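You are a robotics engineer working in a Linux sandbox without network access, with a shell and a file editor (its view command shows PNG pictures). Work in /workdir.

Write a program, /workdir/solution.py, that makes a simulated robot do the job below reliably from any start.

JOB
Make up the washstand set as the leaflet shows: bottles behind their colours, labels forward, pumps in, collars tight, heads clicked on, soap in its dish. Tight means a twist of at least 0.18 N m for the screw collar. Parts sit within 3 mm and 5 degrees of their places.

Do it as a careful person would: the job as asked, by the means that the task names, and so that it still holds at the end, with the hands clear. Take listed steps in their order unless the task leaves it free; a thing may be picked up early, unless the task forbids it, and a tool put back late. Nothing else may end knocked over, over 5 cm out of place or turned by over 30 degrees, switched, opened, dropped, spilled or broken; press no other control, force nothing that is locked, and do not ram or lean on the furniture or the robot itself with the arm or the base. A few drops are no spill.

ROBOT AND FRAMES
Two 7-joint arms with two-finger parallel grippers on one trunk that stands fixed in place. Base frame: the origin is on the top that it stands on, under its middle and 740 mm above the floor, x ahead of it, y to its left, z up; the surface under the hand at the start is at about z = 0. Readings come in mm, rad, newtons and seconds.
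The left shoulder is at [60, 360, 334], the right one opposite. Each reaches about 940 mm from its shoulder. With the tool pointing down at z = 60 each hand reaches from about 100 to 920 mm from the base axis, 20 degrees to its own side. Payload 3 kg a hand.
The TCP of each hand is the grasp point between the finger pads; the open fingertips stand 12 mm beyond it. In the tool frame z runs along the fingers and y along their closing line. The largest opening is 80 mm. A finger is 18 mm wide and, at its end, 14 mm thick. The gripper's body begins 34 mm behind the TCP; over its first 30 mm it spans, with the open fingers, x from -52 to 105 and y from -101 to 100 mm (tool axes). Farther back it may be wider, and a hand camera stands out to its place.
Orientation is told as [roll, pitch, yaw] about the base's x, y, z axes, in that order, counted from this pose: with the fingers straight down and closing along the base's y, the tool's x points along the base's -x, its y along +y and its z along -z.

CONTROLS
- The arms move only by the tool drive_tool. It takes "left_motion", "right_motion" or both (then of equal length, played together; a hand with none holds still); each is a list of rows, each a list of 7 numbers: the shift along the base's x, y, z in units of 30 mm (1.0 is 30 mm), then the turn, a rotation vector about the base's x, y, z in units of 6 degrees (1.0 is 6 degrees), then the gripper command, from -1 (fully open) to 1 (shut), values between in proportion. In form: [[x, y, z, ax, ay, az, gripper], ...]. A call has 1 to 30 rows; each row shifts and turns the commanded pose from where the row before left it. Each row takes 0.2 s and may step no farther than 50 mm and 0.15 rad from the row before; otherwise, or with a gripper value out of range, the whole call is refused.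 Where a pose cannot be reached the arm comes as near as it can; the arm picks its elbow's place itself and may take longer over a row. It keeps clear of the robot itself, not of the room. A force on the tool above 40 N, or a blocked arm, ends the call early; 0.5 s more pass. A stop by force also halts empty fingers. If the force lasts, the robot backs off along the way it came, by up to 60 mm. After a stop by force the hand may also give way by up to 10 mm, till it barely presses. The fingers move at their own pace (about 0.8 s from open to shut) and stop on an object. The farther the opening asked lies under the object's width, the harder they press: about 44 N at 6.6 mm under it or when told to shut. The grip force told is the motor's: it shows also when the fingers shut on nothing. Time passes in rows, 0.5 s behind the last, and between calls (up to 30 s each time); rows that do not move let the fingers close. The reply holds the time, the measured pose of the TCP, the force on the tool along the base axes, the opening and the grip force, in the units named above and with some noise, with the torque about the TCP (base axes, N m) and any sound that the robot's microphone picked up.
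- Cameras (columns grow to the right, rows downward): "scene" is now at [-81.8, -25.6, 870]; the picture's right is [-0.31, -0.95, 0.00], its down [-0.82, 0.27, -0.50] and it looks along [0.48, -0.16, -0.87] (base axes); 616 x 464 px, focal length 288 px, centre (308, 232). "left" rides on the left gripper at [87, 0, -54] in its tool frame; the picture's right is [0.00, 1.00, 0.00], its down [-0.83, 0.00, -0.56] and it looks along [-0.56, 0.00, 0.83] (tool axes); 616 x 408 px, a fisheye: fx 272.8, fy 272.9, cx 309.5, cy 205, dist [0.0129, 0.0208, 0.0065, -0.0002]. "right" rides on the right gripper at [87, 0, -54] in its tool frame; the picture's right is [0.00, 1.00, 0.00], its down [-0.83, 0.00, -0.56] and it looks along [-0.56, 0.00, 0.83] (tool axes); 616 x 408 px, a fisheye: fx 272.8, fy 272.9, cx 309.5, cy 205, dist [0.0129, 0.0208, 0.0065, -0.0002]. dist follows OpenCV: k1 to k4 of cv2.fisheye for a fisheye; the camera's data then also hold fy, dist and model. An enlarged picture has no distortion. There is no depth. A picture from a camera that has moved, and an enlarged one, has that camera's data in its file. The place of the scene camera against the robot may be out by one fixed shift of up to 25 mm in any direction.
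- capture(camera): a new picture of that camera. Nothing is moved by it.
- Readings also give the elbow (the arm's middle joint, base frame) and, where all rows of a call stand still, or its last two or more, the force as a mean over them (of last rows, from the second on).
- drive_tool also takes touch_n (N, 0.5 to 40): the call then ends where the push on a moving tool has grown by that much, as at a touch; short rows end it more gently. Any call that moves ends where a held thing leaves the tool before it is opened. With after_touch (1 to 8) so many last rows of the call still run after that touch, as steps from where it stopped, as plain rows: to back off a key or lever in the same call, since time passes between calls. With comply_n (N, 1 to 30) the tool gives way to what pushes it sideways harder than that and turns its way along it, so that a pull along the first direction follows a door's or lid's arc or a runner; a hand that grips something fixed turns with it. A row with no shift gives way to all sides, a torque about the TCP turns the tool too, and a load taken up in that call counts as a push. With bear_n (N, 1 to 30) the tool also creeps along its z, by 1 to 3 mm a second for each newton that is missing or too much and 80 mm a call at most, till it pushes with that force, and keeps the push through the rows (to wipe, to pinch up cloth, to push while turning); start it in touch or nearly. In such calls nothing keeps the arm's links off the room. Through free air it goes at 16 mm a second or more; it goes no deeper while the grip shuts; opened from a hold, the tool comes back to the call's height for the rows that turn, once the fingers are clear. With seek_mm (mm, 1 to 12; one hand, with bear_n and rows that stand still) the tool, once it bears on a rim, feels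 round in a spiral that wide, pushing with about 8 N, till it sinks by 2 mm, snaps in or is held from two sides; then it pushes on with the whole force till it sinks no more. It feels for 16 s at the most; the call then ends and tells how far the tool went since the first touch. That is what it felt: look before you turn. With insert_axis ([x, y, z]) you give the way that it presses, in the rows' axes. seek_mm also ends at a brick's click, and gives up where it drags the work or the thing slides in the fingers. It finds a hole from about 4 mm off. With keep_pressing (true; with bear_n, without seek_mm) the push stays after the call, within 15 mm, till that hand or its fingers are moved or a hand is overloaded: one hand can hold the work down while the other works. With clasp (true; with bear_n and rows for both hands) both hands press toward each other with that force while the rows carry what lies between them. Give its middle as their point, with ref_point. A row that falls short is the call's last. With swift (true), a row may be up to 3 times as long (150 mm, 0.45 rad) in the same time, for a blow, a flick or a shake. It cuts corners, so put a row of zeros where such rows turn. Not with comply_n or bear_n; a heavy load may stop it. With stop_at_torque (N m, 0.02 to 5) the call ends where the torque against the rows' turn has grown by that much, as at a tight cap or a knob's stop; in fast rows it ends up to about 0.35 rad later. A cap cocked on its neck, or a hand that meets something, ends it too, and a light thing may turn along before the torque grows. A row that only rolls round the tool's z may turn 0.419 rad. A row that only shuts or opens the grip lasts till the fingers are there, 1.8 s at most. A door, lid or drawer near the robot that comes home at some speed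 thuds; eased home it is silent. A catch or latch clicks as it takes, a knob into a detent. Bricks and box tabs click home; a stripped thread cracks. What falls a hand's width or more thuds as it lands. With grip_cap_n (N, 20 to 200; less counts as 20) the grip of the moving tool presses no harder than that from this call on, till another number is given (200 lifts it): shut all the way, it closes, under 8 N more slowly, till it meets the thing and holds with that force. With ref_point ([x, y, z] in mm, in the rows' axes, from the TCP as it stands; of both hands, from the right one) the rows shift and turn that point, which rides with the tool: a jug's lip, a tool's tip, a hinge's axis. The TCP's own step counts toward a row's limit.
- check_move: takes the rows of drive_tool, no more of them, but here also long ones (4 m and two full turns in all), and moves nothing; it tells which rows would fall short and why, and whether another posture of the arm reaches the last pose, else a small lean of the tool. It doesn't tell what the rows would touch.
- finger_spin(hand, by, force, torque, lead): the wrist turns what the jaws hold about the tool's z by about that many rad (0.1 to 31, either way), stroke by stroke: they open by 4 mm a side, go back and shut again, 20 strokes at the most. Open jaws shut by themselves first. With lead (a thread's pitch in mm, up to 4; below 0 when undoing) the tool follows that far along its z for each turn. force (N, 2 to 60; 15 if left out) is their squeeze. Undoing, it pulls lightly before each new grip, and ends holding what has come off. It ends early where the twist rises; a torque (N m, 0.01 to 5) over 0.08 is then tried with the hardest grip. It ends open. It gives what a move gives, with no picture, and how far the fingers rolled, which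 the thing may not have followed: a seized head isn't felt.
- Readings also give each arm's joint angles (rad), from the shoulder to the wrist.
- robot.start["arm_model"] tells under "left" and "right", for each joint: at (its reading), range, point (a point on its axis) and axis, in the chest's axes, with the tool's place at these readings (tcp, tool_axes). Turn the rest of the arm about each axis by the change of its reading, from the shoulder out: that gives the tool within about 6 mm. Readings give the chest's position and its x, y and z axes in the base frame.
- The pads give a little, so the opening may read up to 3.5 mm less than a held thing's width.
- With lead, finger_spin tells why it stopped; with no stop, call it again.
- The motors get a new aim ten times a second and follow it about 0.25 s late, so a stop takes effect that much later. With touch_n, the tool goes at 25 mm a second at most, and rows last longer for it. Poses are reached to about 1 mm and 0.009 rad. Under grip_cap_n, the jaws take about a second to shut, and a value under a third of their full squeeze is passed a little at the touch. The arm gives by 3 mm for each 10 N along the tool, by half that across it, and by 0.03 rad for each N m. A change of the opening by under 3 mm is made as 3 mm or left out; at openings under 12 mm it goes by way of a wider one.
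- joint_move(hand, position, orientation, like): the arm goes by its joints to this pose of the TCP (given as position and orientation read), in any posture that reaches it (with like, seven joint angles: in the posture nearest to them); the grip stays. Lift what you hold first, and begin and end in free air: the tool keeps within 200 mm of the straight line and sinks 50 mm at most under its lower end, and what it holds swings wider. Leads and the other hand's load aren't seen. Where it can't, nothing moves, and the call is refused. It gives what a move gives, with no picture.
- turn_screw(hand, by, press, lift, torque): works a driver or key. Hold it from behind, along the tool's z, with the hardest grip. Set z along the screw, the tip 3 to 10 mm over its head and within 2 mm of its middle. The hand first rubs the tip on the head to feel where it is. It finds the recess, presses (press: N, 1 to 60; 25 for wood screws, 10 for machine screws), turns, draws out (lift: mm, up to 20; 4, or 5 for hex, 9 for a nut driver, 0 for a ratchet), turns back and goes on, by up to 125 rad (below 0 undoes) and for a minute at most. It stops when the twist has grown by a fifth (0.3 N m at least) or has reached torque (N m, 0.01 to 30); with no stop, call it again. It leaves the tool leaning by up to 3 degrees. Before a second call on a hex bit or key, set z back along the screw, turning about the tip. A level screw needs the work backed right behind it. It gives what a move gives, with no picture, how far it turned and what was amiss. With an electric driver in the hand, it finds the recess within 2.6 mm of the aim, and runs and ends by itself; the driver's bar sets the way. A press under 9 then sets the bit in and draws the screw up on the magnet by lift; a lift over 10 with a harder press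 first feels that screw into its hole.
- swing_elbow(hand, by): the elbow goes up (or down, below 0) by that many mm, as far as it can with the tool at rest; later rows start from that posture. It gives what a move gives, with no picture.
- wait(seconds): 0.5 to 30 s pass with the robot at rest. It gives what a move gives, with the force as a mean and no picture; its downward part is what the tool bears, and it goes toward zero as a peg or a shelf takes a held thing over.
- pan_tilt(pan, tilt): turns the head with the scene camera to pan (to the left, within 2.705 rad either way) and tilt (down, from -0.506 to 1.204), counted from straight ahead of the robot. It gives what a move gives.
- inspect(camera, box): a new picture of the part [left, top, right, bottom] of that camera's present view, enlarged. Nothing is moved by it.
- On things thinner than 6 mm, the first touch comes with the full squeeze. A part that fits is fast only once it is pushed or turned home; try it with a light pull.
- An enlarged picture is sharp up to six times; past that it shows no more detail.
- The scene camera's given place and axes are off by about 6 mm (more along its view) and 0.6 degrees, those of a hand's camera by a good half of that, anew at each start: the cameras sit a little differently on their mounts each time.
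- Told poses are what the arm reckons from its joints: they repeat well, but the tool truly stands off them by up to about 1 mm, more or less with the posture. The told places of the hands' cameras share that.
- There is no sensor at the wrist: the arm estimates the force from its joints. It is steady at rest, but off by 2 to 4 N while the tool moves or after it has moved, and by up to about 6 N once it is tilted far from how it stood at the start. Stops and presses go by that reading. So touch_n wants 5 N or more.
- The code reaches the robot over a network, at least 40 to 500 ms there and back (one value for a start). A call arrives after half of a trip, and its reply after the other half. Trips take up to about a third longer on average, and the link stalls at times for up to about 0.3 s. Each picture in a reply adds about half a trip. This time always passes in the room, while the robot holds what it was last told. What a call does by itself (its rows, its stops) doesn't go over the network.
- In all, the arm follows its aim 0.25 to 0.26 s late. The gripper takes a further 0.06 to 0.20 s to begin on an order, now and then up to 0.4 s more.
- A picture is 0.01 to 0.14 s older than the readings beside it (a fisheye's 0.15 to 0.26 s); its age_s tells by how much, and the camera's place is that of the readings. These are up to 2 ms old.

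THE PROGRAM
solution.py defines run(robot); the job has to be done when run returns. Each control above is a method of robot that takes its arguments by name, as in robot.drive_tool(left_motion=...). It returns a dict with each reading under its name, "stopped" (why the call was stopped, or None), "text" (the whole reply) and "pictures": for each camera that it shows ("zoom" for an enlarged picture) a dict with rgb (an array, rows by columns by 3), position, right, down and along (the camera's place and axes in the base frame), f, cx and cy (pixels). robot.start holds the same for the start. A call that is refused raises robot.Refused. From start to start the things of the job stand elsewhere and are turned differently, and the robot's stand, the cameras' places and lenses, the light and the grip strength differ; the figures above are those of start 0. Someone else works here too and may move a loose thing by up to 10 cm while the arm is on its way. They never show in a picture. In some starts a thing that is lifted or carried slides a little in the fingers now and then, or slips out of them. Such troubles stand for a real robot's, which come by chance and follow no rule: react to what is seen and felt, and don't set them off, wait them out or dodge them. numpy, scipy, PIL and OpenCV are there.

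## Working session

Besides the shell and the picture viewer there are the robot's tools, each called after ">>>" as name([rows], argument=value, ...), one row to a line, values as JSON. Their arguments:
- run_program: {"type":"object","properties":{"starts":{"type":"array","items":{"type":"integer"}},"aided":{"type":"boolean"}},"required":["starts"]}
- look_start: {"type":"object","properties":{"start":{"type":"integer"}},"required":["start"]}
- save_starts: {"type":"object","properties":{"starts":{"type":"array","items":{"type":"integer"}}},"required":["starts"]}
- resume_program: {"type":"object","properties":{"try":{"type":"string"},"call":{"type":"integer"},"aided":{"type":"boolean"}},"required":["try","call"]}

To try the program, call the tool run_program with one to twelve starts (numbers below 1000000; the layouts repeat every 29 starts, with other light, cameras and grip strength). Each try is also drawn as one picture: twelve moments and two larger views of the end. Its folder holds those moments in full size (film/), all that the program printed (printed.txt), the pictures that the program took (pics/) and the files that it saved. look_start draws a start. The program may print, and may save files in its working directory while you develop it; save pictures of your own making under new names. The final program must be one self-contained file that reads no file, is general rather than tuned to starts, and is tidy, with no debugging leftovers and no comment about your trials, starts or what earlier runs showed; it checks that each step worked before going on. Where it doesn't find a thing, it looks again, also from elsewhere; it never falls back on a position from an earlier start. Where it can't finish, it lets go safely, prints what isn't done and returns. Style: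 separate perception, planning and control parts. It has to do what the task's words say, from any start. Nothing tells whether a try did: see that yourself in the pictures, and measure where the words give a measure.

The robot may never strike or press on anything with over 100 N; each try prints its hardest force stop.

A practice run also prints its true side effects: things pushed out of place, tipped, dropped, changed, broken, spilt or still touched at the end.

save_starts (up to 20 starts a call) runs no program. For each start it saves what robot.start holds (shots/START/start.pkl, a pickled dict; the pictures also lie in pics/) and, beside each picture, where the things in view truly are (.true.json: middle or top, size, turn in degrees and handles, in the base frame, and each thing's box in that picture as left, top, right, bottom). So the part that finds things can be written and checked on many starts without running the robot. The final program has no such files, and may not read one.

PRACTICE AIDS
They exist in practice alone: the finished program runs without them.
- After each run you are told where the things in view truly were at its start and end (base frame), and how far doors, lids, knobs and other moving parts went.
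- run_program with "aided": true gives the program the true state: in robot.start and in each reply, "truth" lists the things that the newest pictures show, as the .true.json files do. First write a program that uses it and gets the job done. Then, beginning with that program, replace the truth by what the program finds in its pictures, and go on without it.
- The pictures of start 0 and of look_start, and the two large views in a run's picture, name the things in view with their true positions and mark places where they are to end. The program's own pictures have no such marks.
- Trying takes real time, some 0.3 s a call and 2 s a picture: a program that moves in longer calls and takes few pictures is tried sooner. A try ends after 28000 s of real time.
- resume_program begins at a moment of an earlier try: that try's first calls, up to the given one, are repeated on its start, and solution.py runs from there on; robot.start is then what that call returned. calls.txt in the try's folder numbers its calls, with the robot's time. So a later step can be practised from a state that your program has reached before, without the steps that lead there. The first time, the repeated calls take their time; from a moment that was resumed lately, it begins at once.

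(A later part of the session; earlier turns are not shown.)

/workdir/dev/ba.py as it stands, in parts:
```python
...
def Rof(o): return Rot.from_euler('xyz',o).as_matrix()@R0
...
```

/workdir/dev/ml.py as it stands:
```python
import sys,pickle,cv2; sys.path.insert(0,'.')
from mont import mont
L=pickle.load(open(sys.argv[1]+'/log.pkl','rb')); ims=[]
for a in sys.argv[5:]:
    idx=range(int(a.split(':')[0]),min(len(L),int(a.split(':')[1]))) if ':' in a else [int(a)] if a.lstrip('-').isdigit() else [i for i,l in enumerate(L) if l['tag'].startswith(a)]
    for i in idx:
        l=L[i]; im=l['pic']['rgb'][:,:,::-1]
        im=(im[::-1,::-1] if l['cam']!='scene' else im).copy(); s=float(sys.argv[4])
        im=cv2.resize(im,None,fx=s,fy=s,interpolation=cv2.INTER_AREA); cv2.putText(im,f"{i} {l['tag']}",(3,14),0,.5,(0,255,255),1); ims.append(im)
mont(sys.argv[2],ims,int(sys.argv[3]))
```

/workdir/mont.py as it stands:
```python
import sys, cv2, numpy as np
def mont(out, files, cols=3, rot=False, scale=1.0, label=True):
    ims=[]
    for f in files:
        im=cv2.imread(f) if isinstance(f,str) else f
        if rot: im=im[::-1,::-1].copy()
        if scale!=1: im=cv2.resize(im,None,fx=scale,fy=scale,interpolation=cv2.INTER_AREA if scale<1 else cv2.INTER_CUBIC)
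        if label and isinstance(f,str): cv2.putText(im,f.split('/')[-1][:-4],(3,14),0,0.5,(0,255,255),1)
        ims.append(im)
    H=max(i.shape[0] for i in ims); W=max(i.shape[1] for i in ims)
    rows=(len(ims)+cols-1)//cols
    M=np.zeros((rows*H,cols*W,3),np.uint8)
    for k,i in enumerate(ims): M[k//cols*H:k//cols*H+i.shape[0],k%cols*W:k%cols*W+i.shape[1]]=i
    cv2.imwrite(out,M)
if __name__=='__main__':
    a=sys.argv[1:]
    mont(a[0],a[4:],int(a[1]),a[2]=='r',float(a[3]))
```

View /workdir/start0/pics/000_scene.png

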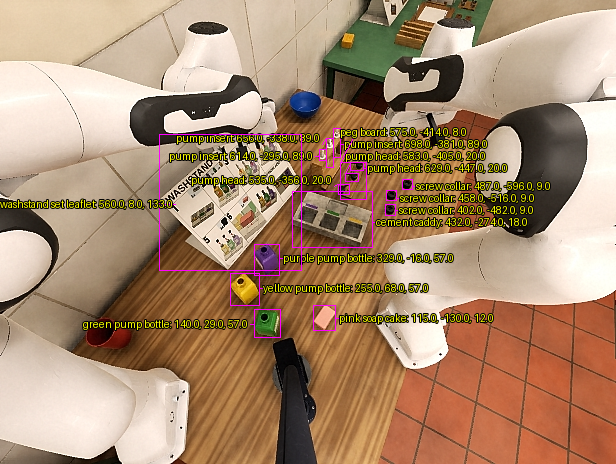

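```bash
cd /workdir; python3 mont.py tmp/a.png 3 n 1 shots/{1,3,8,12,13,15}/pics/000_scene.png; python3 - <<'E'
import json,glob
for s in range(20):
    T={}
    for c in ('scene','left','right'):
        j=json.load(open(f'shots/{s}/pics/000_{c}.true.json'))
        j=j if isinstance(j,list) else j.get('things',j)
        for t in j: T[(t['name'],tuple(t['centre']))]=t
    print(s,'; '.join(f"{k[0].replace(' pump bottle','').replace('pump ','').replace('screw ','').replace('washstand set ','').replace('cement ','')} {int(k[1][0])},{int(k[1][1])},{int(k[1][2])} y{t['yaw']}" for k,t in sorted(T.items())))
E
```

```text
0 caddy 432,-274,18 y50.0; green 140,29,57 y-28.0; peg board 575,-414,8 y-42.0; pink soap cake 115,-130,12 y127.0; head 535,-356,20 y24.0; head 583,-405,20 y138.0; head 629,-447,20 y138.0; insert 614,-295,89 y-46.0; insert 656,-338,89 y-46.0; insert 698,-381,89 y-46.0; purple 329,-16,57 y-161.0; collar 402,-482,9 y-61.0; collar 458,-516,9 y-18.0; collar 487,-596,9 y-19.0; leaflet 560,8,133 y-51.0; yellow 255,68,57 y28.0
1 caddy 378,-187,18 y27.0; green 156,-37,57 y-53.0; peg board 560,-379,8 y-49.0; pink soap cake 320,25,12 y50.0; head 528,-325,20 y131.0; head 569,-371,20 y131.0; head 610,-418,20 y131.0; insert 612,-267,89 y-35.0; insert 661,-301,89 y-35.0; insert 710,-336,89 y-35.0; purple 189,-136,57 y-20.0; collar 313,-449,9 y-108.0; collar 392,-540,9 y-61.0; collar 539,-556,9 y-19.0; leaflet 590,36,133 y-41.0; yellow 247,101,57 y-62.0
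2 caddy 397,-240,18 y-176.0; green 101,-58,57 y8.0; peg board 587,-429,8 y-45.0; pink soap cake 170,-133,12 y-139.0; head 551,-377,20 y135.0; head 595,-421,20 y135.0; head 639,-464,20 y135.0; insert 647,-322,89 y-51.0; insert 685,-368,89 y-51.0; insert 723,-414,89 y-51.0; purple 357,0,57 y-139.0; collar 331,-430,9 y-67.0; collar 426,-549,9 y-28.0; collar 523,-485,9 y-28.0; leaflet 607,13,133 y-42.0; yellow 214,63,57 y-174.0
3 caddy 284,-171,18 y164.0; green 104,84,57 y-64.0; pink soap cake 396,-26,12 y147.0; head 441,-300,20 y134.0; head 484,-345,20 y134.0; head 530,-396,20 y-35.0; insert 527,-245,89 y-32.0; insert 578,-277,89 y-32.0; insert 629,-308,89 y-32.0; stand 578,-277,62 y-32.0; purple 302,74,57 y15.0; collar 340,-472,9 y-48.0; collar 375,-394,9 y-28.0; collar 435,-438,9 y-102.0; leaflet 527,77,133 y-48.0; yellow 204,154,57 y-43.0
4 caddy 440,-195,18 y178.0; green 118,23,57 y-15.0; peg board 597,-469,8 y-48.0; pink soap cake 321,-388,12 y165.0; head 556,-424,20 y166.0; head 599,-471,20 y-84.0; head 647,-507,20 y132.0; insert 648,-320,89 y-57.0; insert 681,-371,89 y-57.0; insert 714,-421,89 y-57.0; purple 207,-147,57 y176.0; collar 354,-480,9 y-43.0; collar 444,-477,9 y-42.0; collar 503,-526,9 y-84.0; leaflet 594,47,133 y-45.0; yellow 279,30,57 y137.0
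5 caddy 383,-258,18 y128.0; green 100,-158,57 y-37.0; peg board 606,-449,8 y-51.0; pink soap cake 362,103,12 y-155.0; head 572,-390,20 y40.0; head 603,-454,20 y-134.0; head 654,-490,20 y129.0; insert 639,-345,89 y-36.0; insert 687,-381,89 y-36.0; insert 735,-417,89 y-36.0; purple 275,-95,57 y-54.0; collar 374,-486,9 y-25.0; collar 482,-569,9 y-14.0; collar 498,-458,9 y91.0; leaflet 609,-36,133 y-44.0; yellow 162,-81,57 y-35.0
6 caddy 366,-91,18 y-33.0; green 75,140,57 y-41.0; peg board 519,-378,8 y-58.0; pink soap cake 250,-175,12 y130.0; head 497,-319,20 y122.0; head 529,-372,20 y122.0; head 562,-424,20 y122.0; insert 570,-198,89 y-16.0; insert 627,-215,89 y-16.0; insert 685,-231,89 y-16.0; purple 79,-70,57 y-57.0; collar 323,-281,9 y-73.0; collar 385,-317,9 y-17.0; collar 412,-504,9 y-46.0; leaflet 485,135,133 y-48.0; yellow 243,93,57 y62.0
7 caddy 341,-159,18 y-139.0; green 68,-128,57 y-15.0; pink soap cake 419,-320,12 y55.0; head 534,-399,20 y135.0; head 577,-443,20 y135.0; head 621,-487,20 y135.0; insert 572,-248,89 y-52.0; insert 609,-295,89 y-52.0; insert 646,-342,89 y-52.0; stand 609,-295,62 y-52.0; purple 217,-80,57 y-44.0; collar 379,-412,9 y-44.0; collar 415,-525,9 y-53.0; collar 479,-355,9 y-6.0; leaflet 588,50,133 y-41.0; yellow 273,32,57 y-23.0
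8 caddy 399,-265,18 y134.0; green 189,-133,57 y73.0; peg board 592,-428,8 y-44.0; pink soap cake 264,-430,12 y133.0; head 556,-377,20 y136.0; head 560,-553,12 y-51.0; head 600,-420,20 y136.0; insert 642,-301,89 y-51.0; insert 680,-348,89 y-51.0; insert 718,-394,89 y-51.0; purple 301,-38,57 y81.0; collar 397,-523,9 y-52.0; collar 421,-468,9 y-28.0; collar 475,-447,9 y-45.0; leaflet 519,35,133 y-28.0; yellow 165,41,57 y-137.0
9 caddy 426,-170,18 y45.0; green 121,-74,57 y163.0; peg board 575,-446,8 y-41.0; pink soap cake 206,-207,12 y143.0; head 536,-396,20 y139.0; head 583,-437,20 y139.0; head 629,-478,20 y139.0; insert 607,-298,89 y-51.0; insert 645,-345,89 y-51.0; insert 683,-391,89 y-51.0; purple 270,-108,57 y31.0; collar 379,-388,9 y-41.0; collar 435,-417,9 y-62.0; collar 528,-493,9 y-156.0; leaflet 582,26,133 y-48.0; yellow 284,53,57 y-33.0
10 caddy 416,-190,18 y118.0; green 118,-81,57 y-42.0; peg board 566,-414,8 y-40.0; pink soap cake 299,-308,12 y86.0; head 525,-365,20 y140.0; head 573,-405,20 y140.0; head 637,-453,20 y143.0; insert 623,-310,89 y-37.0; insert 671,-347,89 y-37.0; insert 719,-383,89 y-37.0; purple 237,-108,57 y-58.0; collar 295,-435,9 y-83.0; collar 440,-578,9 y-27.0; collar 486,-523,9 y-66.0; leaflet 502,90,133 y-48.0; yellow 225,85,57 y-67.0
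11 caddy 426,-185,18 y-163.0; green 48,-100,57 y-18.0; pink soap cake 294,-328,12 y-66.0; head 596,-382,20 y117.0; head 624,-437,20 y117.0; head 653,-492,20 y117.0; insert 629,-288,89 y-39.0; insert 676,-326,89 y-39.0; insert 722,-364,89 y-39.0; stand 676,-326,62 y-39.0; purple 299,-48,57 y87.0; collar 461,-436,9 y-31.0; collar 467,-608,9 y-53.0; collar 497,-538,9 y-18.0; leaflet 586,38,133 y-41.0; yellow 211,87,57 y96.0
12 caddy 329,-250,18 y73.0; green 258,64,57 y-119.0; pink soap cake 17,-166,12 y89.0; head 300,-629,20 y88.0; head 302,-567,20 y88.0; head 305,-505,20 y88.0; insert 438,-619,89 y-90.0; insert 438,-559,89 y-90.0; insert 438,-499,89 y-90.0; stand 438,-559,62 y-90.0; purple 350,-51,57 y82.0; collar 62,-604,9 y-83.0; collar 144,-521,9 y-95.0; collar 173,-395,9 y-105.0; leaflet 599,-185,133 y-94.0; yellow 425,106,57 y-9.0
13 caddy 358,-259,18 y91.0; green 201,4,57 y-114.0; pink soap cake 202,-177,12 y94.0; head 298,-540,20 y-55.0; head 299,-475,20 y95.0; head 311,-599,20 y95.0; insert 406,-467,89 y-73.0; insert 424,-524,89 y-73.0; insert 441,-581,89 y-73.0; stand 424,-524,62 y-73.0; purple 324,-42,57 y123.0; collar 178,-465,9 y-68.0; collar 198,-373,9 y-122.0; collar 206,-618,9 y-97.0; leaflet 568,-103,133 y-84.0; yellow 377,66,57 y-62.0
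14 caddy 375,-245,18 y-6.0; green 123,-125,57 y-148.0; pink soap cake 288,103,12 y84.0; head 534,-367,20 y133.0; head 584,-418,20 y-177.0; head 619,-458,20 y133.0; insert 601,-318,89 y-45.0; insert 644,-360,89 y-45.0; insert 686,-403,89 y-45.0; stand 644,-360,62 y-45.0; purple 280,-67,57 y-67.0; collar 315,-450,9 y-63.0; collar 480,-524,9 y-136.0; collar 638,-555,9 y-39.0; leaflet 613,-49,133 y-59.0; yellow 183,31,57 y-164.0
15 caddy 308,-279,18 y-4.0; green 127,-25,57 y57.0; peg board 250,-580,8 y-93.0; pink soap cake 100,-132,12 y-158.0; head 258,-643,20 y87.0; head 261,-581,20 y87.0; head 265,-519,20 y87.0; insert 377,-481,89 y-84.0; insert 384,-541,89 y-84.0; insert 390,-600,89 y-84.0; purple 251,-80,57 y-63.0; collar 111,-545,9 y-61.0; collar 151,-476,9 y-62.0; collar 178,-620,9 y-104.0; leaflet 588,-304,133 y-95.0; yellow 357,-59,57 y-71.0
16 caddy 403,-165,18 y-111.0; green 128,-91,57 y-56.0; pink soap cake 303,-365,12 y-91.0; head 550,-407,20 y152.0; head 605,-436,20 y152.0; head 671,-475,20 y-49.0; insert 643,-246,89 y-37.0; insert 691,-282,89 y-37.0; insert 738,-319,89 y-37.0; stand 691,-282,62 y-37.0; purple 304,19,57 y-157.0; collar 364,-425,9 y-63.0; collar 447,-501,9 y-23.0; collar 501,-568,9 y-66.0; leaflet 544,86,133 y-39.0; yellow 176,37,57 y-26.0
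17 caddy 380,-202,18 y-114.0; green 221,-4,57 y-88.0; peg board 326,-462,8 y-90.0; pink soap cake 150,-84,12 y169.0; head 338,-524,20 y90.0; head 338,-462,20 y90.0; head 338,-400,20 y90.0; insert 425,-551,89 y-102.0; insert 438,-492,89 y-102.0; insert 451,-434,89 y-102.0; purple 325,44,57 y-118.0; collar 152,-503,9 y-110.0; collar 207,-441,9 y-88.0; collar 219,-564,9 y-106.0; leaflet 657,-125,133 y-87.0; yellow 452,60,57 y-41.0
18 caddy 362,-255,18 y-96.0; green 100,-160,57 y-27.0; peg board 583,-397,8 y-39.0; pink soap cake 399,-6,12 y98.0; head 542,-349,20 y141.0; head 590,-388,20 y141.0; head 638,-427,20 y141.0; insert 641,-258,89 y-56.0; insert 674,-308,89 y-56.0; insert 708,-357,89 y-56.0; purple 211,-39,57 y-14.0; collar 366,-494,9 y-76.0; collar 411,-455,9 y-52.0; collar 538,-481,9 y-111.0; leaflet 568,51,133 y-43.0; yellow 196,100,57 y12.0
19 caddy 369,-185,18 y21.0; green 116,-73,57 y-42.0; peg board 578,-438,8 y-46.0; pink soap cake 254,113,12 y-94.0; head 543,-386,20 y134.0; head 564,-437,20 y-34.0; head 629,-475,20 y134.0; insert 633,-286,89 y-60.0; insert 664,-338,89 y-60.0; insert 694,-390,89 y-60.0; purple 229,-83,57 y-18.0; collar 430,-533,9 y-82.0; collar 449,-373,9 y-11.0; collar 489,-471,9 y-42.0; leaflet 521,74,133 y-47.0; yellow 141,66,57 y-61.0
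```

View /workdir/tmp/a.png

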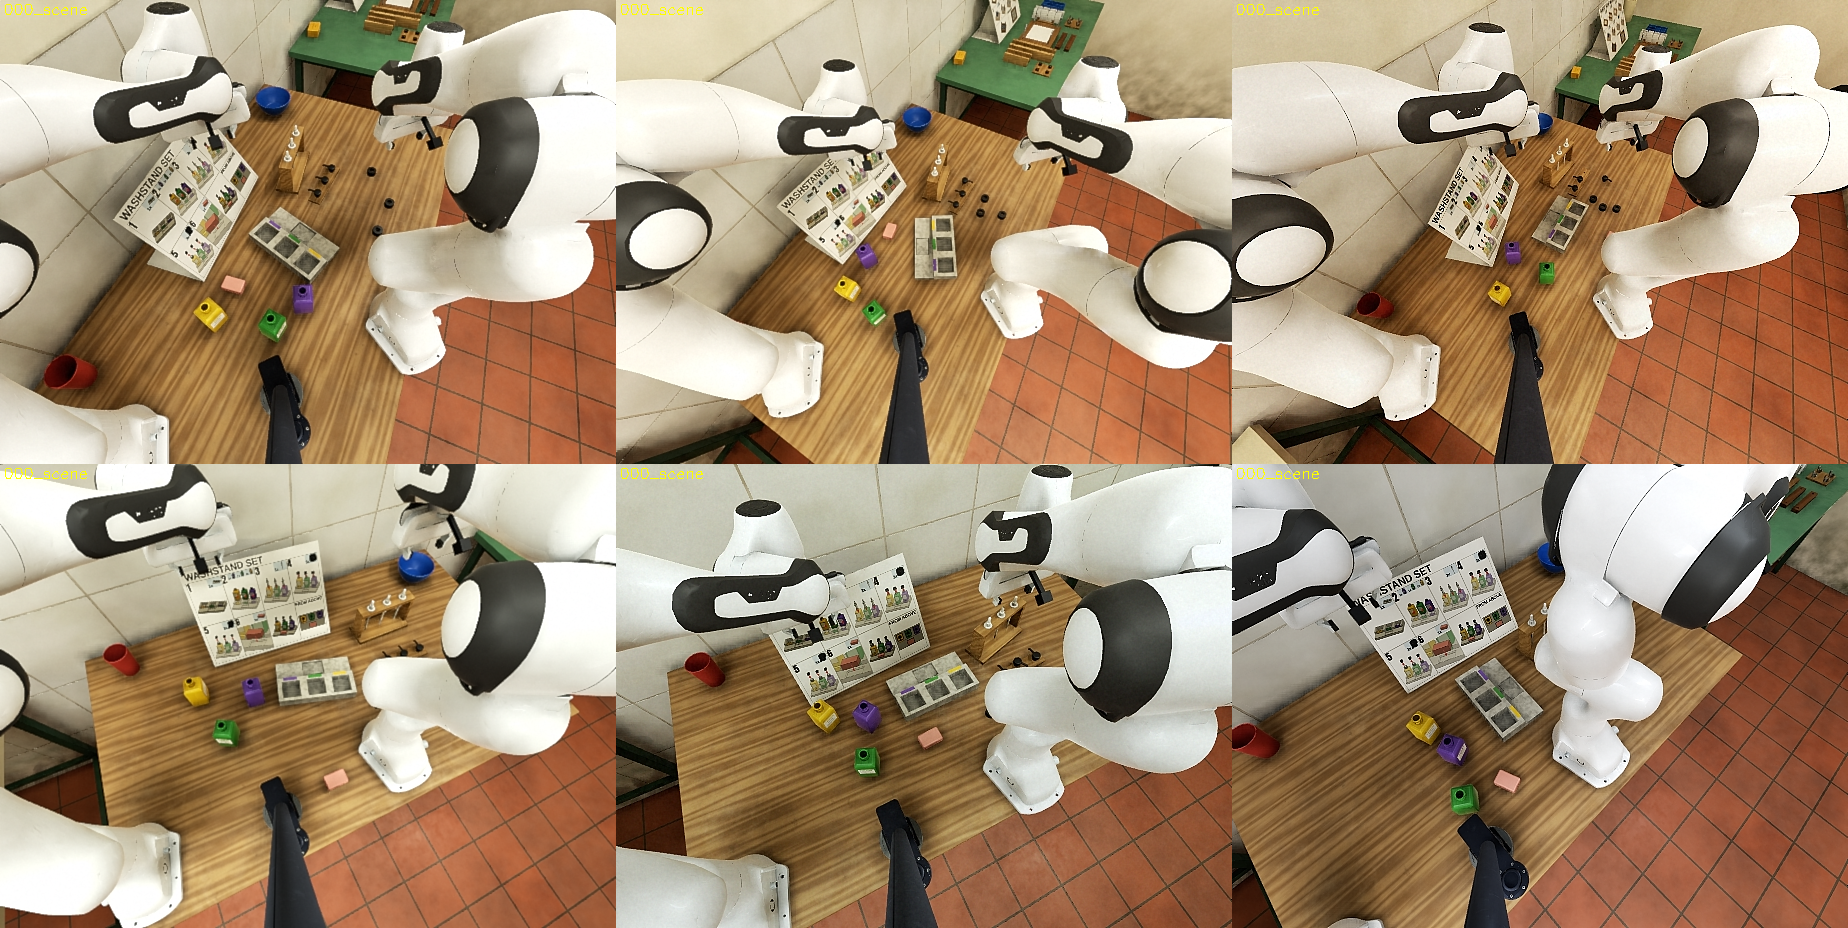

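```bash
cd /workdir; python3 - <<'E'
import pickle
for r in ('004','005','006','007','008'):
    L=pickle.load(open(f'runs/{r}_start0/log.pkl','rb'))
    print(r,[(i,l['tag']) for i,l in enumerate(L)])
E
python3 mont.py tmp/a.png 3 r 1 shots/{1,3,8,12,13,15}/pics/000_right.png; python3 dev/ml.py runs/005_start0 tmp/b.png 4 0.75 0:12
```

```text
004 [(0, 'caddy'), (1, 'caddy'), (2, 'caddy'), (3, 'caddy'), (4, 'caddy'), (5, 'caddy'), (6, 'caddy'), (7, 'caddy'), (8, 'fingers'), (9, 'fing80'), (10, 'fingA80'), (11, 'fingB80'), (12, 'fing40'), (13, 'fing0'), (14, 'fingC0'), (15, 'hand0'), (16, 'hand45'), (17, 'hand90'), (18, 'hand-90'), (19, 'mast'), (20, 'mast'), (21, 'mast')]
005 [(0, 'bottle'), (1, 'heldbottle'), (2, 'overpocket'), (3, 'placed'), (4, 'bottle'), (5, 'heldbottle'), (6, 'overpocket'), (7, 'placed'), (8, 'bottle'), (9, 'heldbottle'), (10, 'overpocket'), (11, 'placed'), (12, 'insert'), (13, 'heldinsert'), (14, 'overmouth'), (15, 'placed'), (16, 'insert'), (17, 'heldinsert'), (18, 'overmouth'), (19, 'placed'), (20, 'insert'), (21, 'heldinsert'), (22, 'overmouth'), (23, 'placed')]
006 [(0, ''), (1, 'collar'), (2, 'heldcollar'), (3, 'overstem'), (4, 'down'), (5, 'spun'), (6, 'spun'), (7, 'spun'), (8, 'placed'), (9, 'collar'), (10, 'heldcollar'), (11, 'overstem'), (12, 'down'), (13, 'turned'), (14, 'turned'), (15, 'placed'), (16, 'collar'), (17, 'heldcollar'), (18, 'overstem'), (19, 'down'), (20, 'spun'), (21, 'placed')]
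007 [(0, ''), (1, 's'), (2, 's'), (3, 's'), (4, 's'), (5, 's'), (6, 's'), (7, 's'), (8, 's'), (9, 's')]
008 [(0, ''), (1, 's'), (2, 's'), (3, 's'), (4, 's'), (5, 's'), (6, 's'), (7, 's'), (8, 'head'), (9, 'heldhead'), (10, 's'), (11, 's'), (12, 's'), (13, 's'), (14, 's'), (15, 'head'), (16, 'heldhead'), (17, 's'), (18, 's'), (19, 's'), (20, 's'), (21, 's'), (22, 'head'), (23, 'heldhead'), (24, 's'), (25, 's'), (26, 's'), (27, 's'), (28, 's'), (29, 'soap'), (30, 'heldsoap')]
```

View /workdir/tmp/a.png

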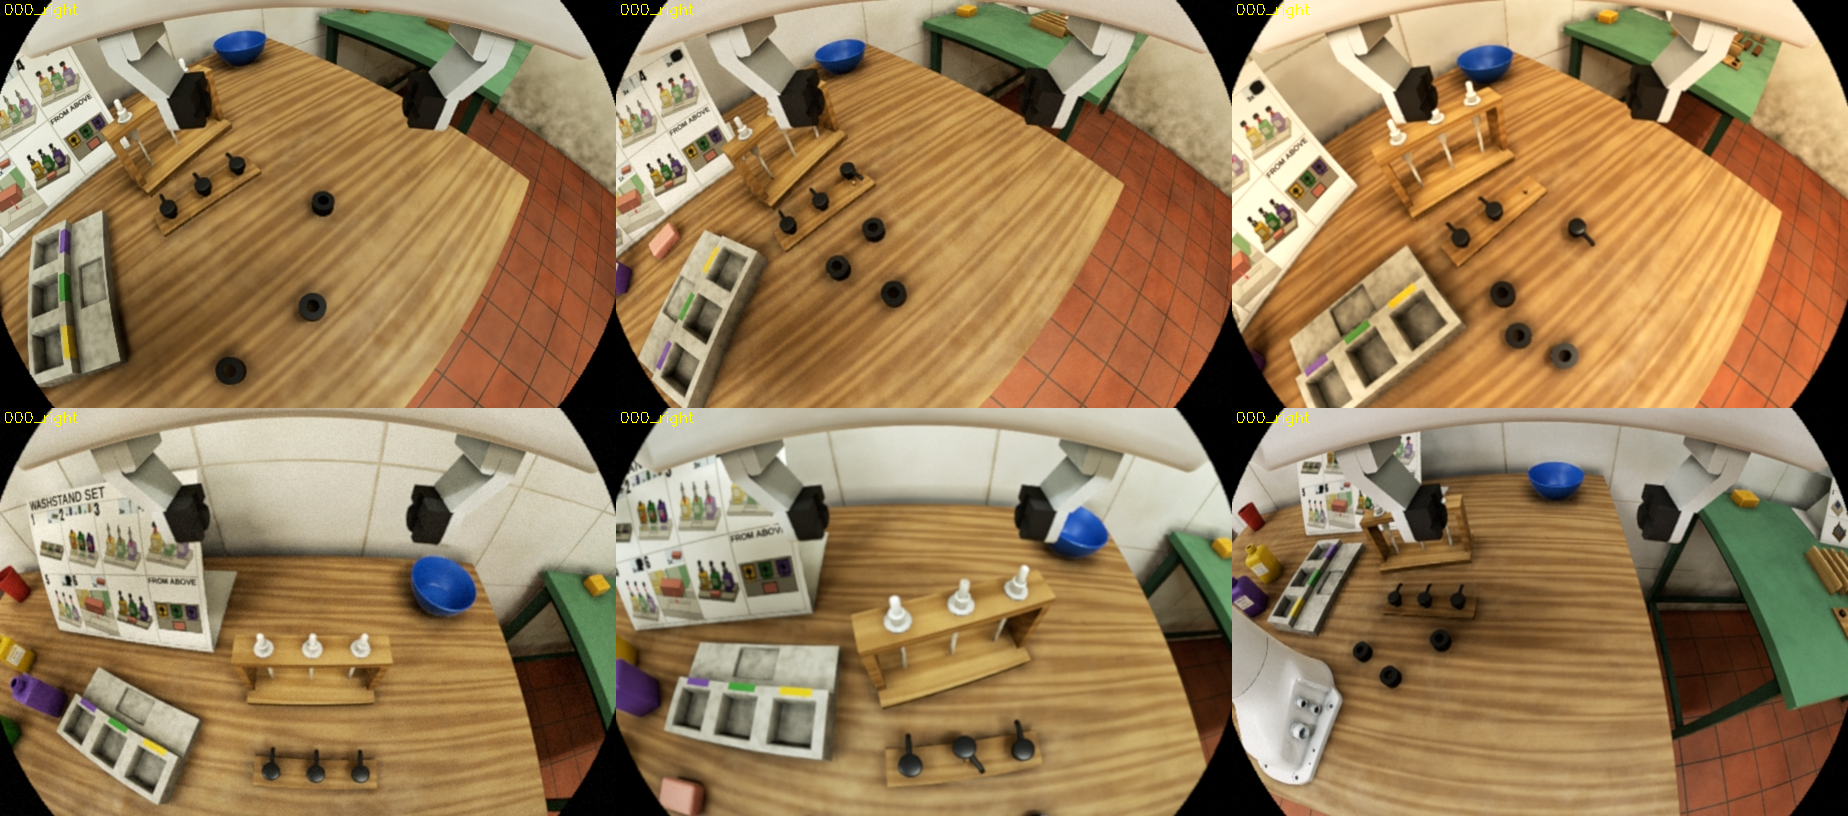

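View /workdir/tmp/b.png

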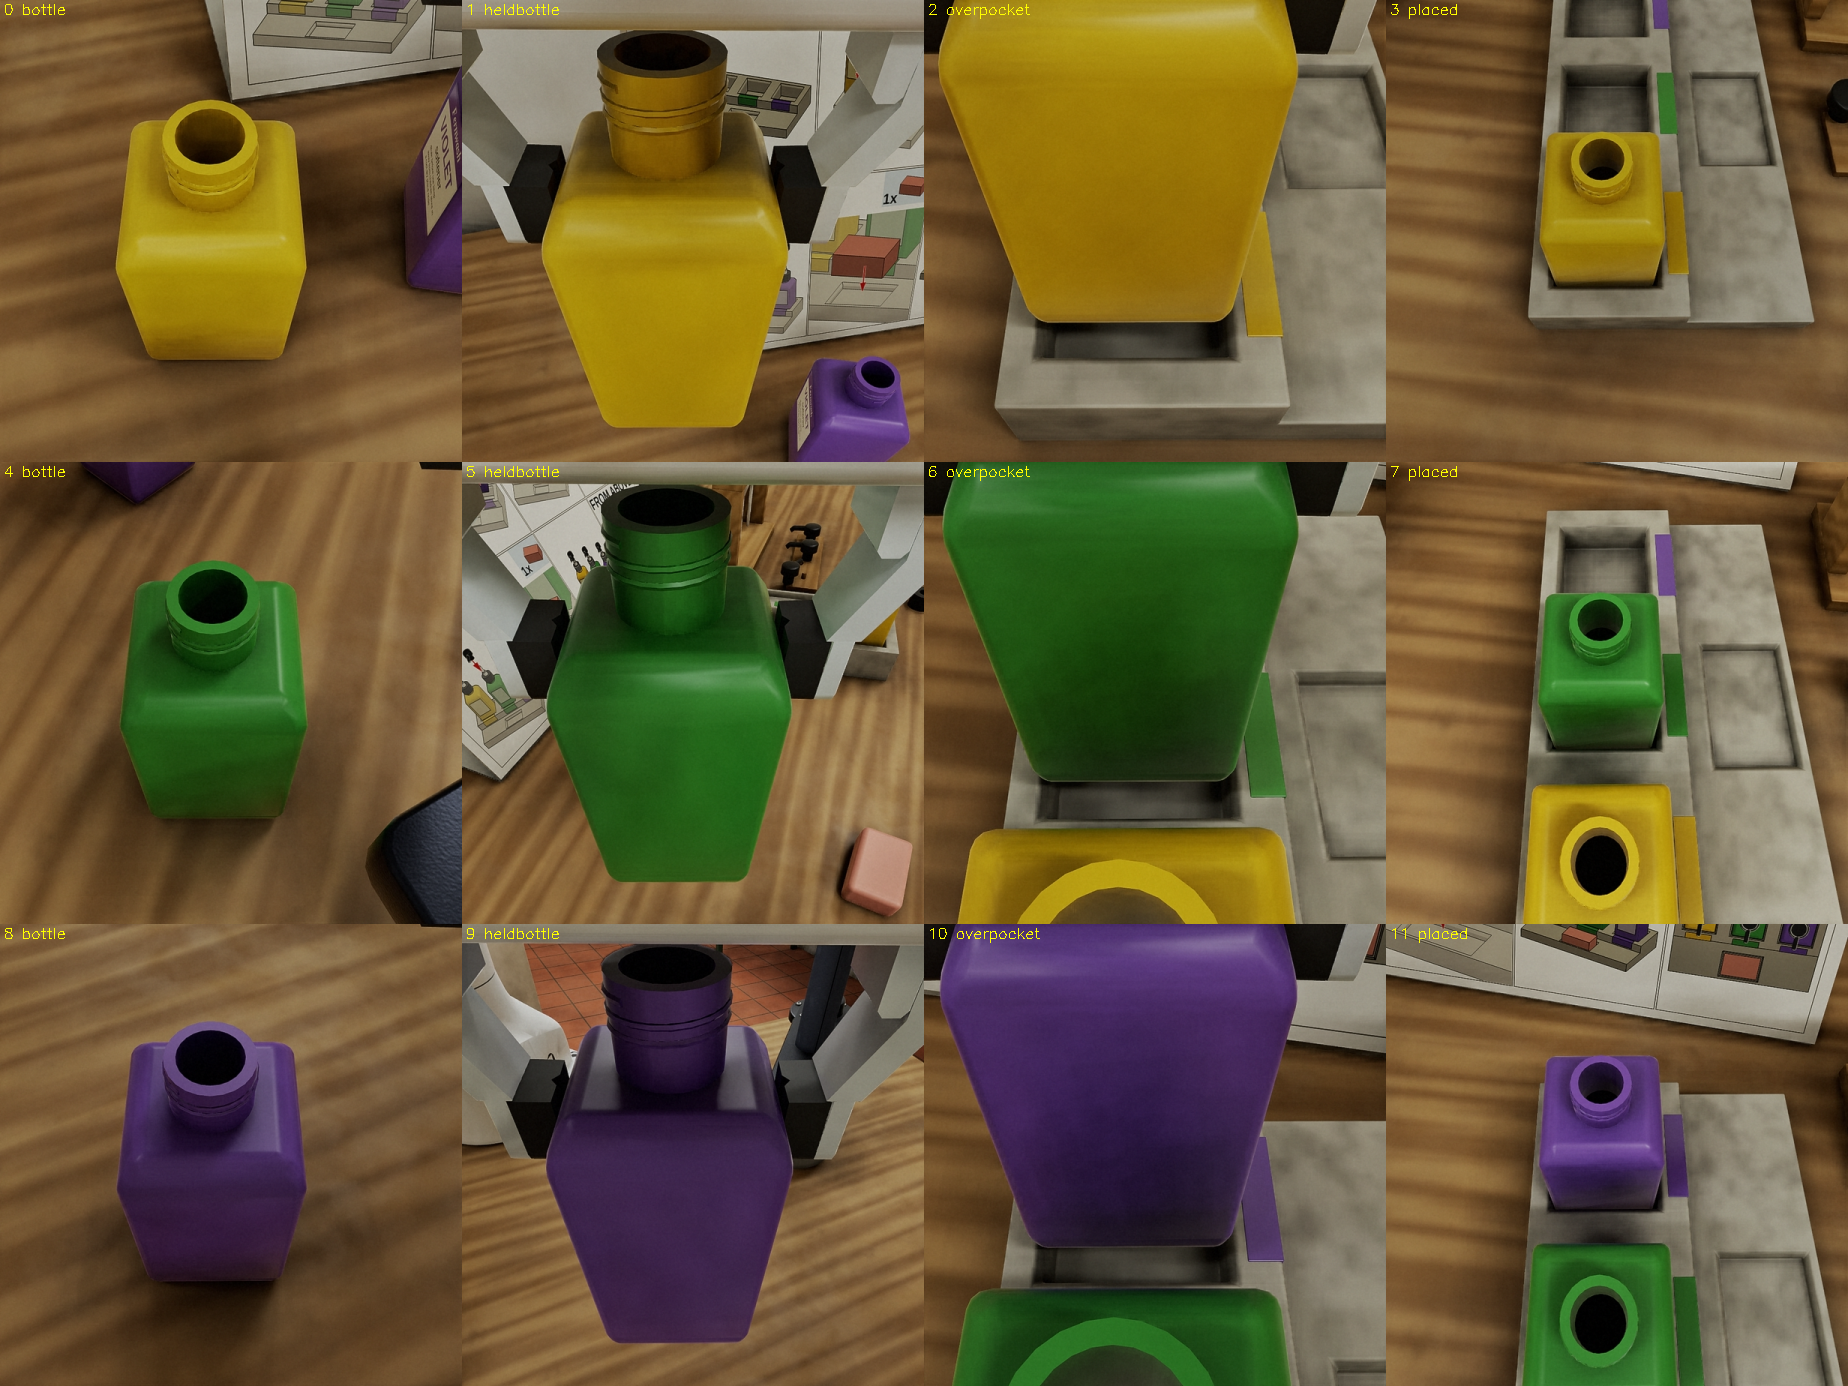

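```bash
cd /workdir; python3 dev/ml.py runs/005_start0 tmp/a.png 4 0.7 12:16; python3 dev/ml.py runs/006_start0 tmp/b.png 4 0.7 1 2 3 4; python3 dev/ml.py runs/008_start0 tmp/c.png 4 0.7 8 9 10 14;  python3 dev/ml.py runs/004_start0 tmp/d.png 4 0.7 9 19 20 21; python3 mont.py tmp/e.png 1 n 1 tmp/a.png tmp/b.png tmp/c.png tmp/d.png
```

```text
(no output)
```

View /workdir/tmp/e.png

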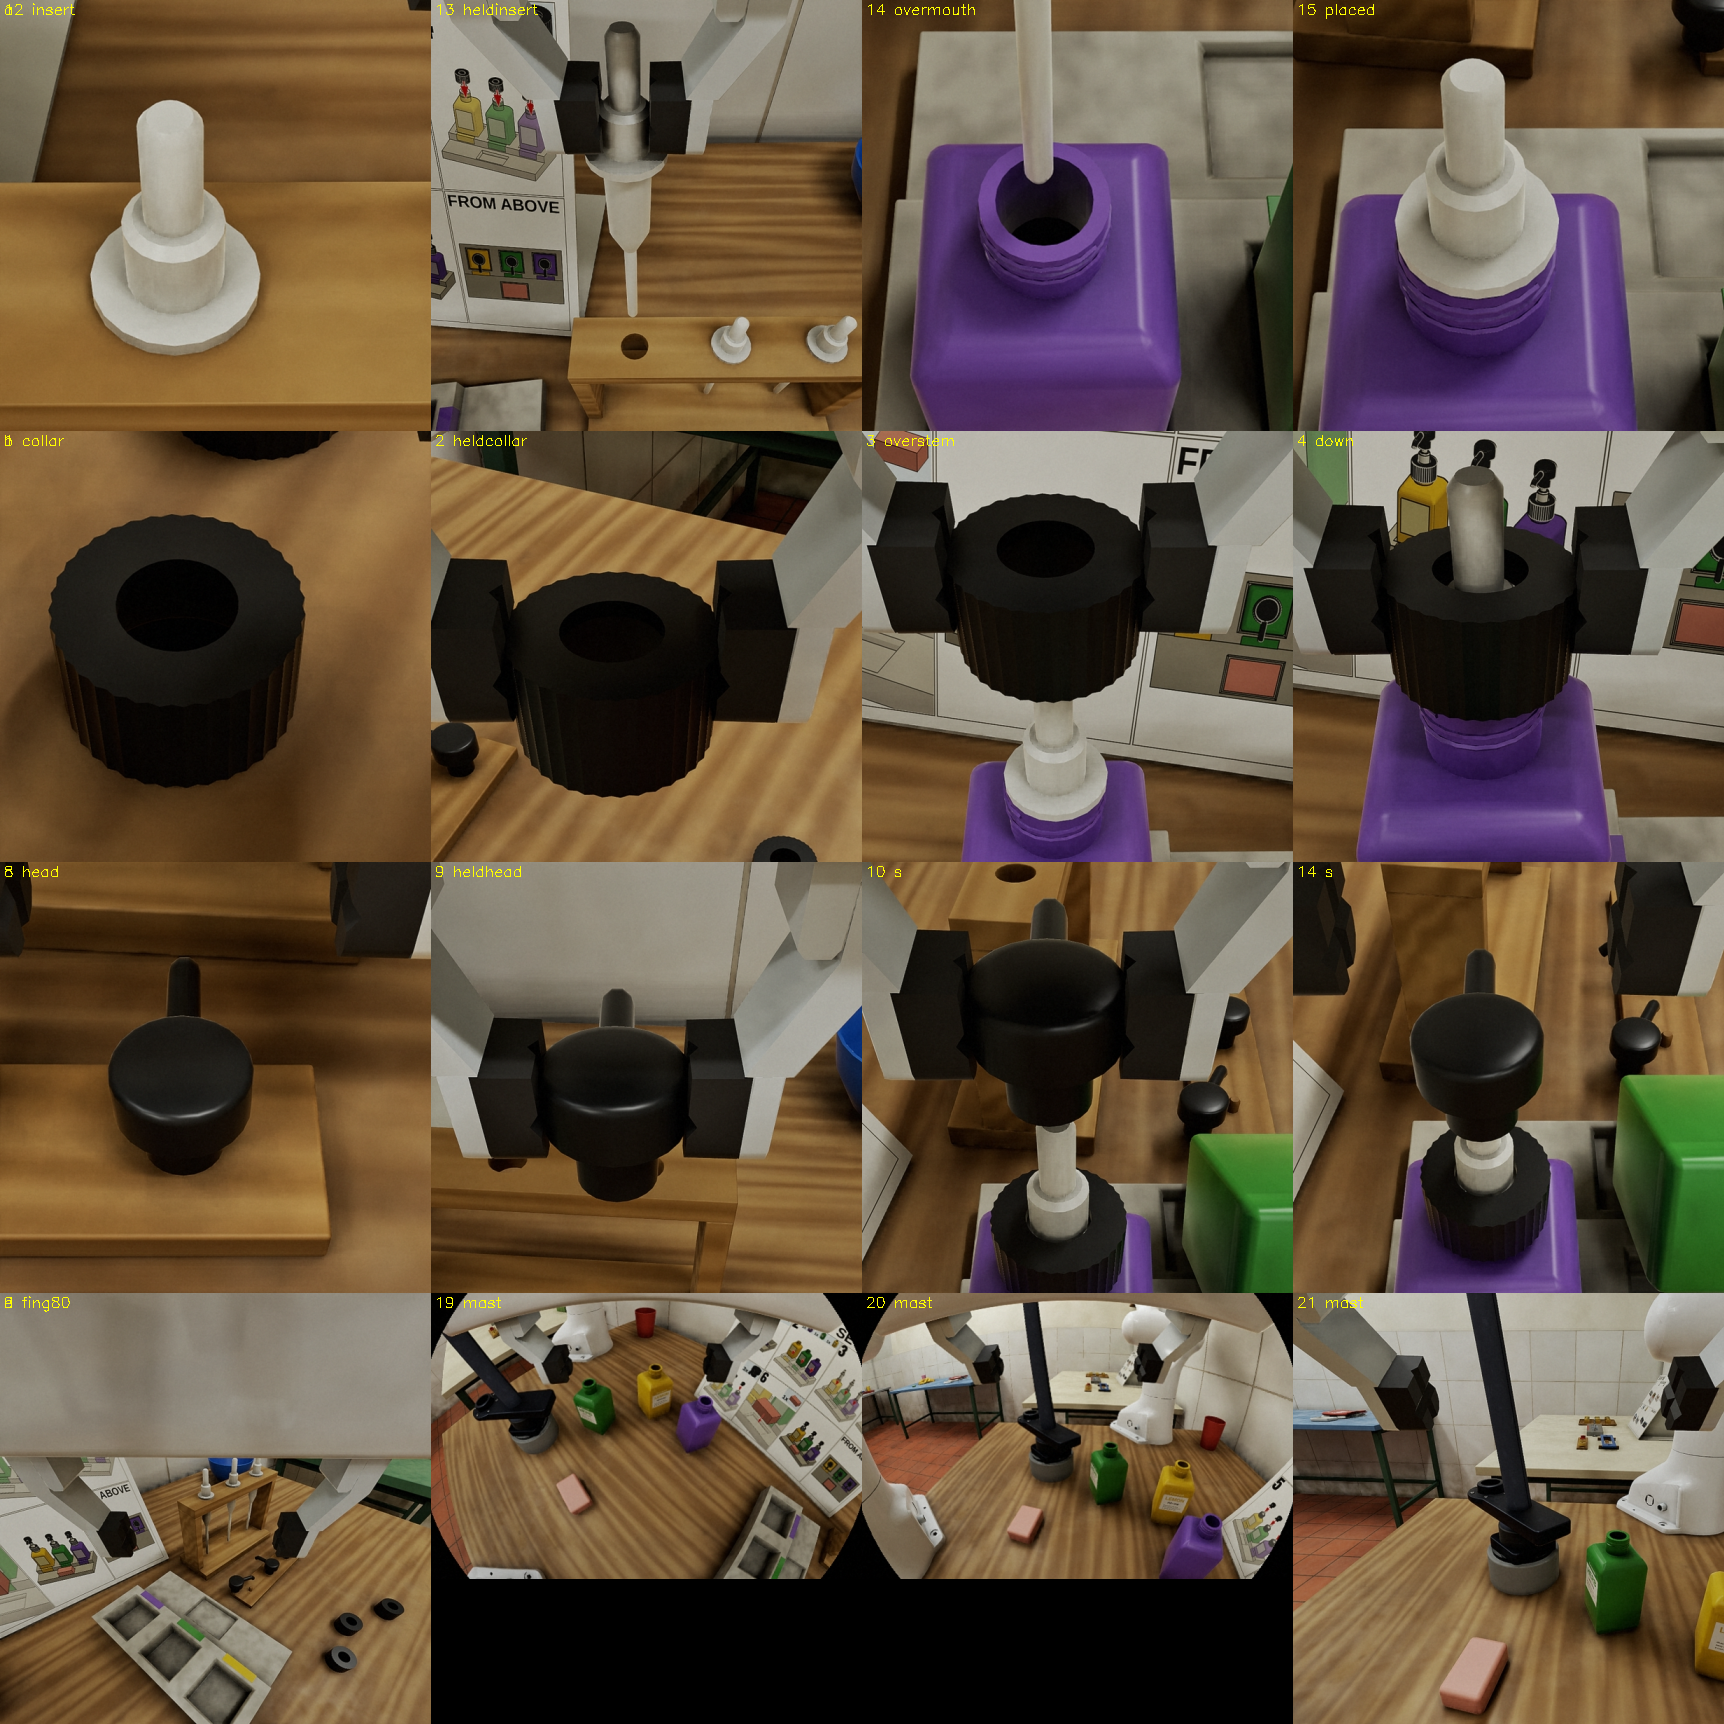

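```bash
cd /workdir; python3 - <<'E'
import pickle,numpy as np
np.set_printoptions(precision=3,suppress=True,linewidth=200)
import sys; sys.path.insert(0,'dev')
from ba import *
for r,idx in (('004',(0,8,9,10,13,19,21)),('005',(0,1,2,12))):
    L=pickle.load(open(f'runs/{r}_start0/log.pkl','rb'))
    for i in idx:
        l=L[i]; p=l['pic']; R=Rof(l['st']['right_orientation'])
        print(l['tag'],p['rgb'].shape,{k:v for k,v in p.items() if k not in('rgb','position','right','down','along')},R.T@p['along'],R.T@p['right'], np.linalg.norm(p['along']), p['along'])
print(L[0]['st'].keys())
E
grep -n joint_move runs/00[678]*/calls.txt | head -8 | cut -c1-260; head -5 runs/008_start0/calls.txt | cut -c1-200; python3 dev/ml.py runs/004_start0 tmp/a.png 3 1 10 11 12 15 16 17
```

```text
caddy (616, 616, 3) {'f': 391.9, 'cx': 309.1, 'cy': 310.2, 'age_s': 0.224} [-0.562  0.001  0.827] [ 0.001  1.    -0.001] 0.9999914449634056 [-0.21  -0.255 -0.944]
fingers (408, 616, 3) {'f': 272.8, 'cx': 309.5, 'cy': 205.0, 'fy': 272.9, 'dist': array([ 0.013,  0.021,  0.006, -0.   ]), 'model': 'fisheye', 'age_s': 0.223} [-0.562  0.001  0.827] [ 0.001  1.    -0.001] 0.9999577891091204 [ 0.563  0.002 -0.826]
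fing80 (616, 616, 3) {'f': 263.6, 'cx': 311.1, 'cy': 160.0, 'age_s': 0.214} [-0.563  0.001  0.826] [ 0.001  1.    -0.001] 0.9999542589538783 [ 0.563  0.002 -0.826]
fingA80 (616, 616, 3) {'f': 668.5, 'cx': -136.9, 'cy': -116.5, 'age_s': 0.227} [-0.563  0.001  0.826] [ 0.001  1.    -0.001] 0.9999542589538783 [ 0.563  0.002 -0.826]
fing0 (616, 616, 3) {'f': 263.6, 'cx': 311.1, 'cy': 160.0, 'age_s': 0.216} [-0.563  0.001  0.826] [ 0.001  1.    -0.001] 0.9999542589538783 [ 0.563  0.002 -0.826]
mast (408, 616, 3) {'f': 272.8, 'cx': 309.5, 'cy': 205.0, 'fy': 272.9, 'dist': array([ 0.013,  0.021,  0.006, -0.   ]), 'model': 'fisheye', 'age_s': 0.219} [-0.563 -0.     0.827] [0.    1.    0.001] 0.9999393281594638 [-0.001  0.566 -0.824]
mast (616, 616, 3) {'f': 428.5, 'cx': 228.8, 'cy': 292.6, 'age_s': 0.227} [-0.562  0.001  0.827] [ 0.001  1.    -0.   ] 1.000005664983954 [-0.689  0.581 -0.433]
bottle (616, 616, 3) {'f': 749.1, 'cx': 309.5, 'cy': 386.8, 'age_s': 0.229} [-0.563  0.001  0.827] [0.001 1.    0.   ] 0.9999431683850838 [ 0.497  0.264 -0.827]
heldbottle (616, 616, 3) {'f': 525.5, 'cx': 315.0, 'cy': 136.3, 'age_s': 0.208} [-0.562  0.     0.827] [0.001 1.    0.   ] 1.000033064453371 [ 0.497  0.263 -0.827]
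overpocket (616, 616, 3) {'f': 766.4, 'cx': 312.9, 'cy': 317.7, 'age_s': 0.21} [-0.563  0.001  0.827] [0.001 1.    0.   ] 0.9999259822606872 [ 0.359  0.431 -0.828]
insert (616, 616, 3) {'f': 1465.7, 'cx': 316.2, 'cy': 165.6, 'age_s': 0.205} [-0.564  0.     0.826] [-0.001  1.    -0.001] 1.000039769209205 [ 0.406  0.388 -0.828]
dict_keys(['stopped', 'text', 't', 'left_position', 'left_orientation', 'left_force', 'left_torque', 'left_grip_width', 'left_grip_force', 'left_joint angles', 'left_elbow', 'right_position', 'right_orientation', 'right_force', 'right_torque', 'right_grip_width', 'right_grip_force', 'right_joint angles', 'right_elbow', 'chest position', 'chest axes', 'head pan, tilt', 'truth', "left joints allow a turn about the tool's z of", "right joints allow a turn about the tool's z of", 'left_mean force', 'right_mean force', '2.75 times; it has an f, cx and cy of its own'])
runs/007_start0/calls.txt:169:169 403.9 s joint_move
runs/007_start0/calls.txt:228:228 466.4 s joint_move
runs/007_start0/calls.txt:243:243 545.5 s joint_move
runs/008_start0/calls.txt:169:169 403.9 s joint_move
runs/008_start0/calls.txt:228:228 466.4 s joint_move
runs/008_start0/calls.txt:243:243 545.5 s joint_move
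runs/008_start0/calls.txt:273:273 578.4 s joint_move
runs/008_start0/calls.txt:310:310 652.5 s joint_move
1 1.2 s drive_tool
2 3.9 s drive_tool
3 6.2 s drive_tool
4 8.7 s drive_tool
5 10.4 s drive_tool
```

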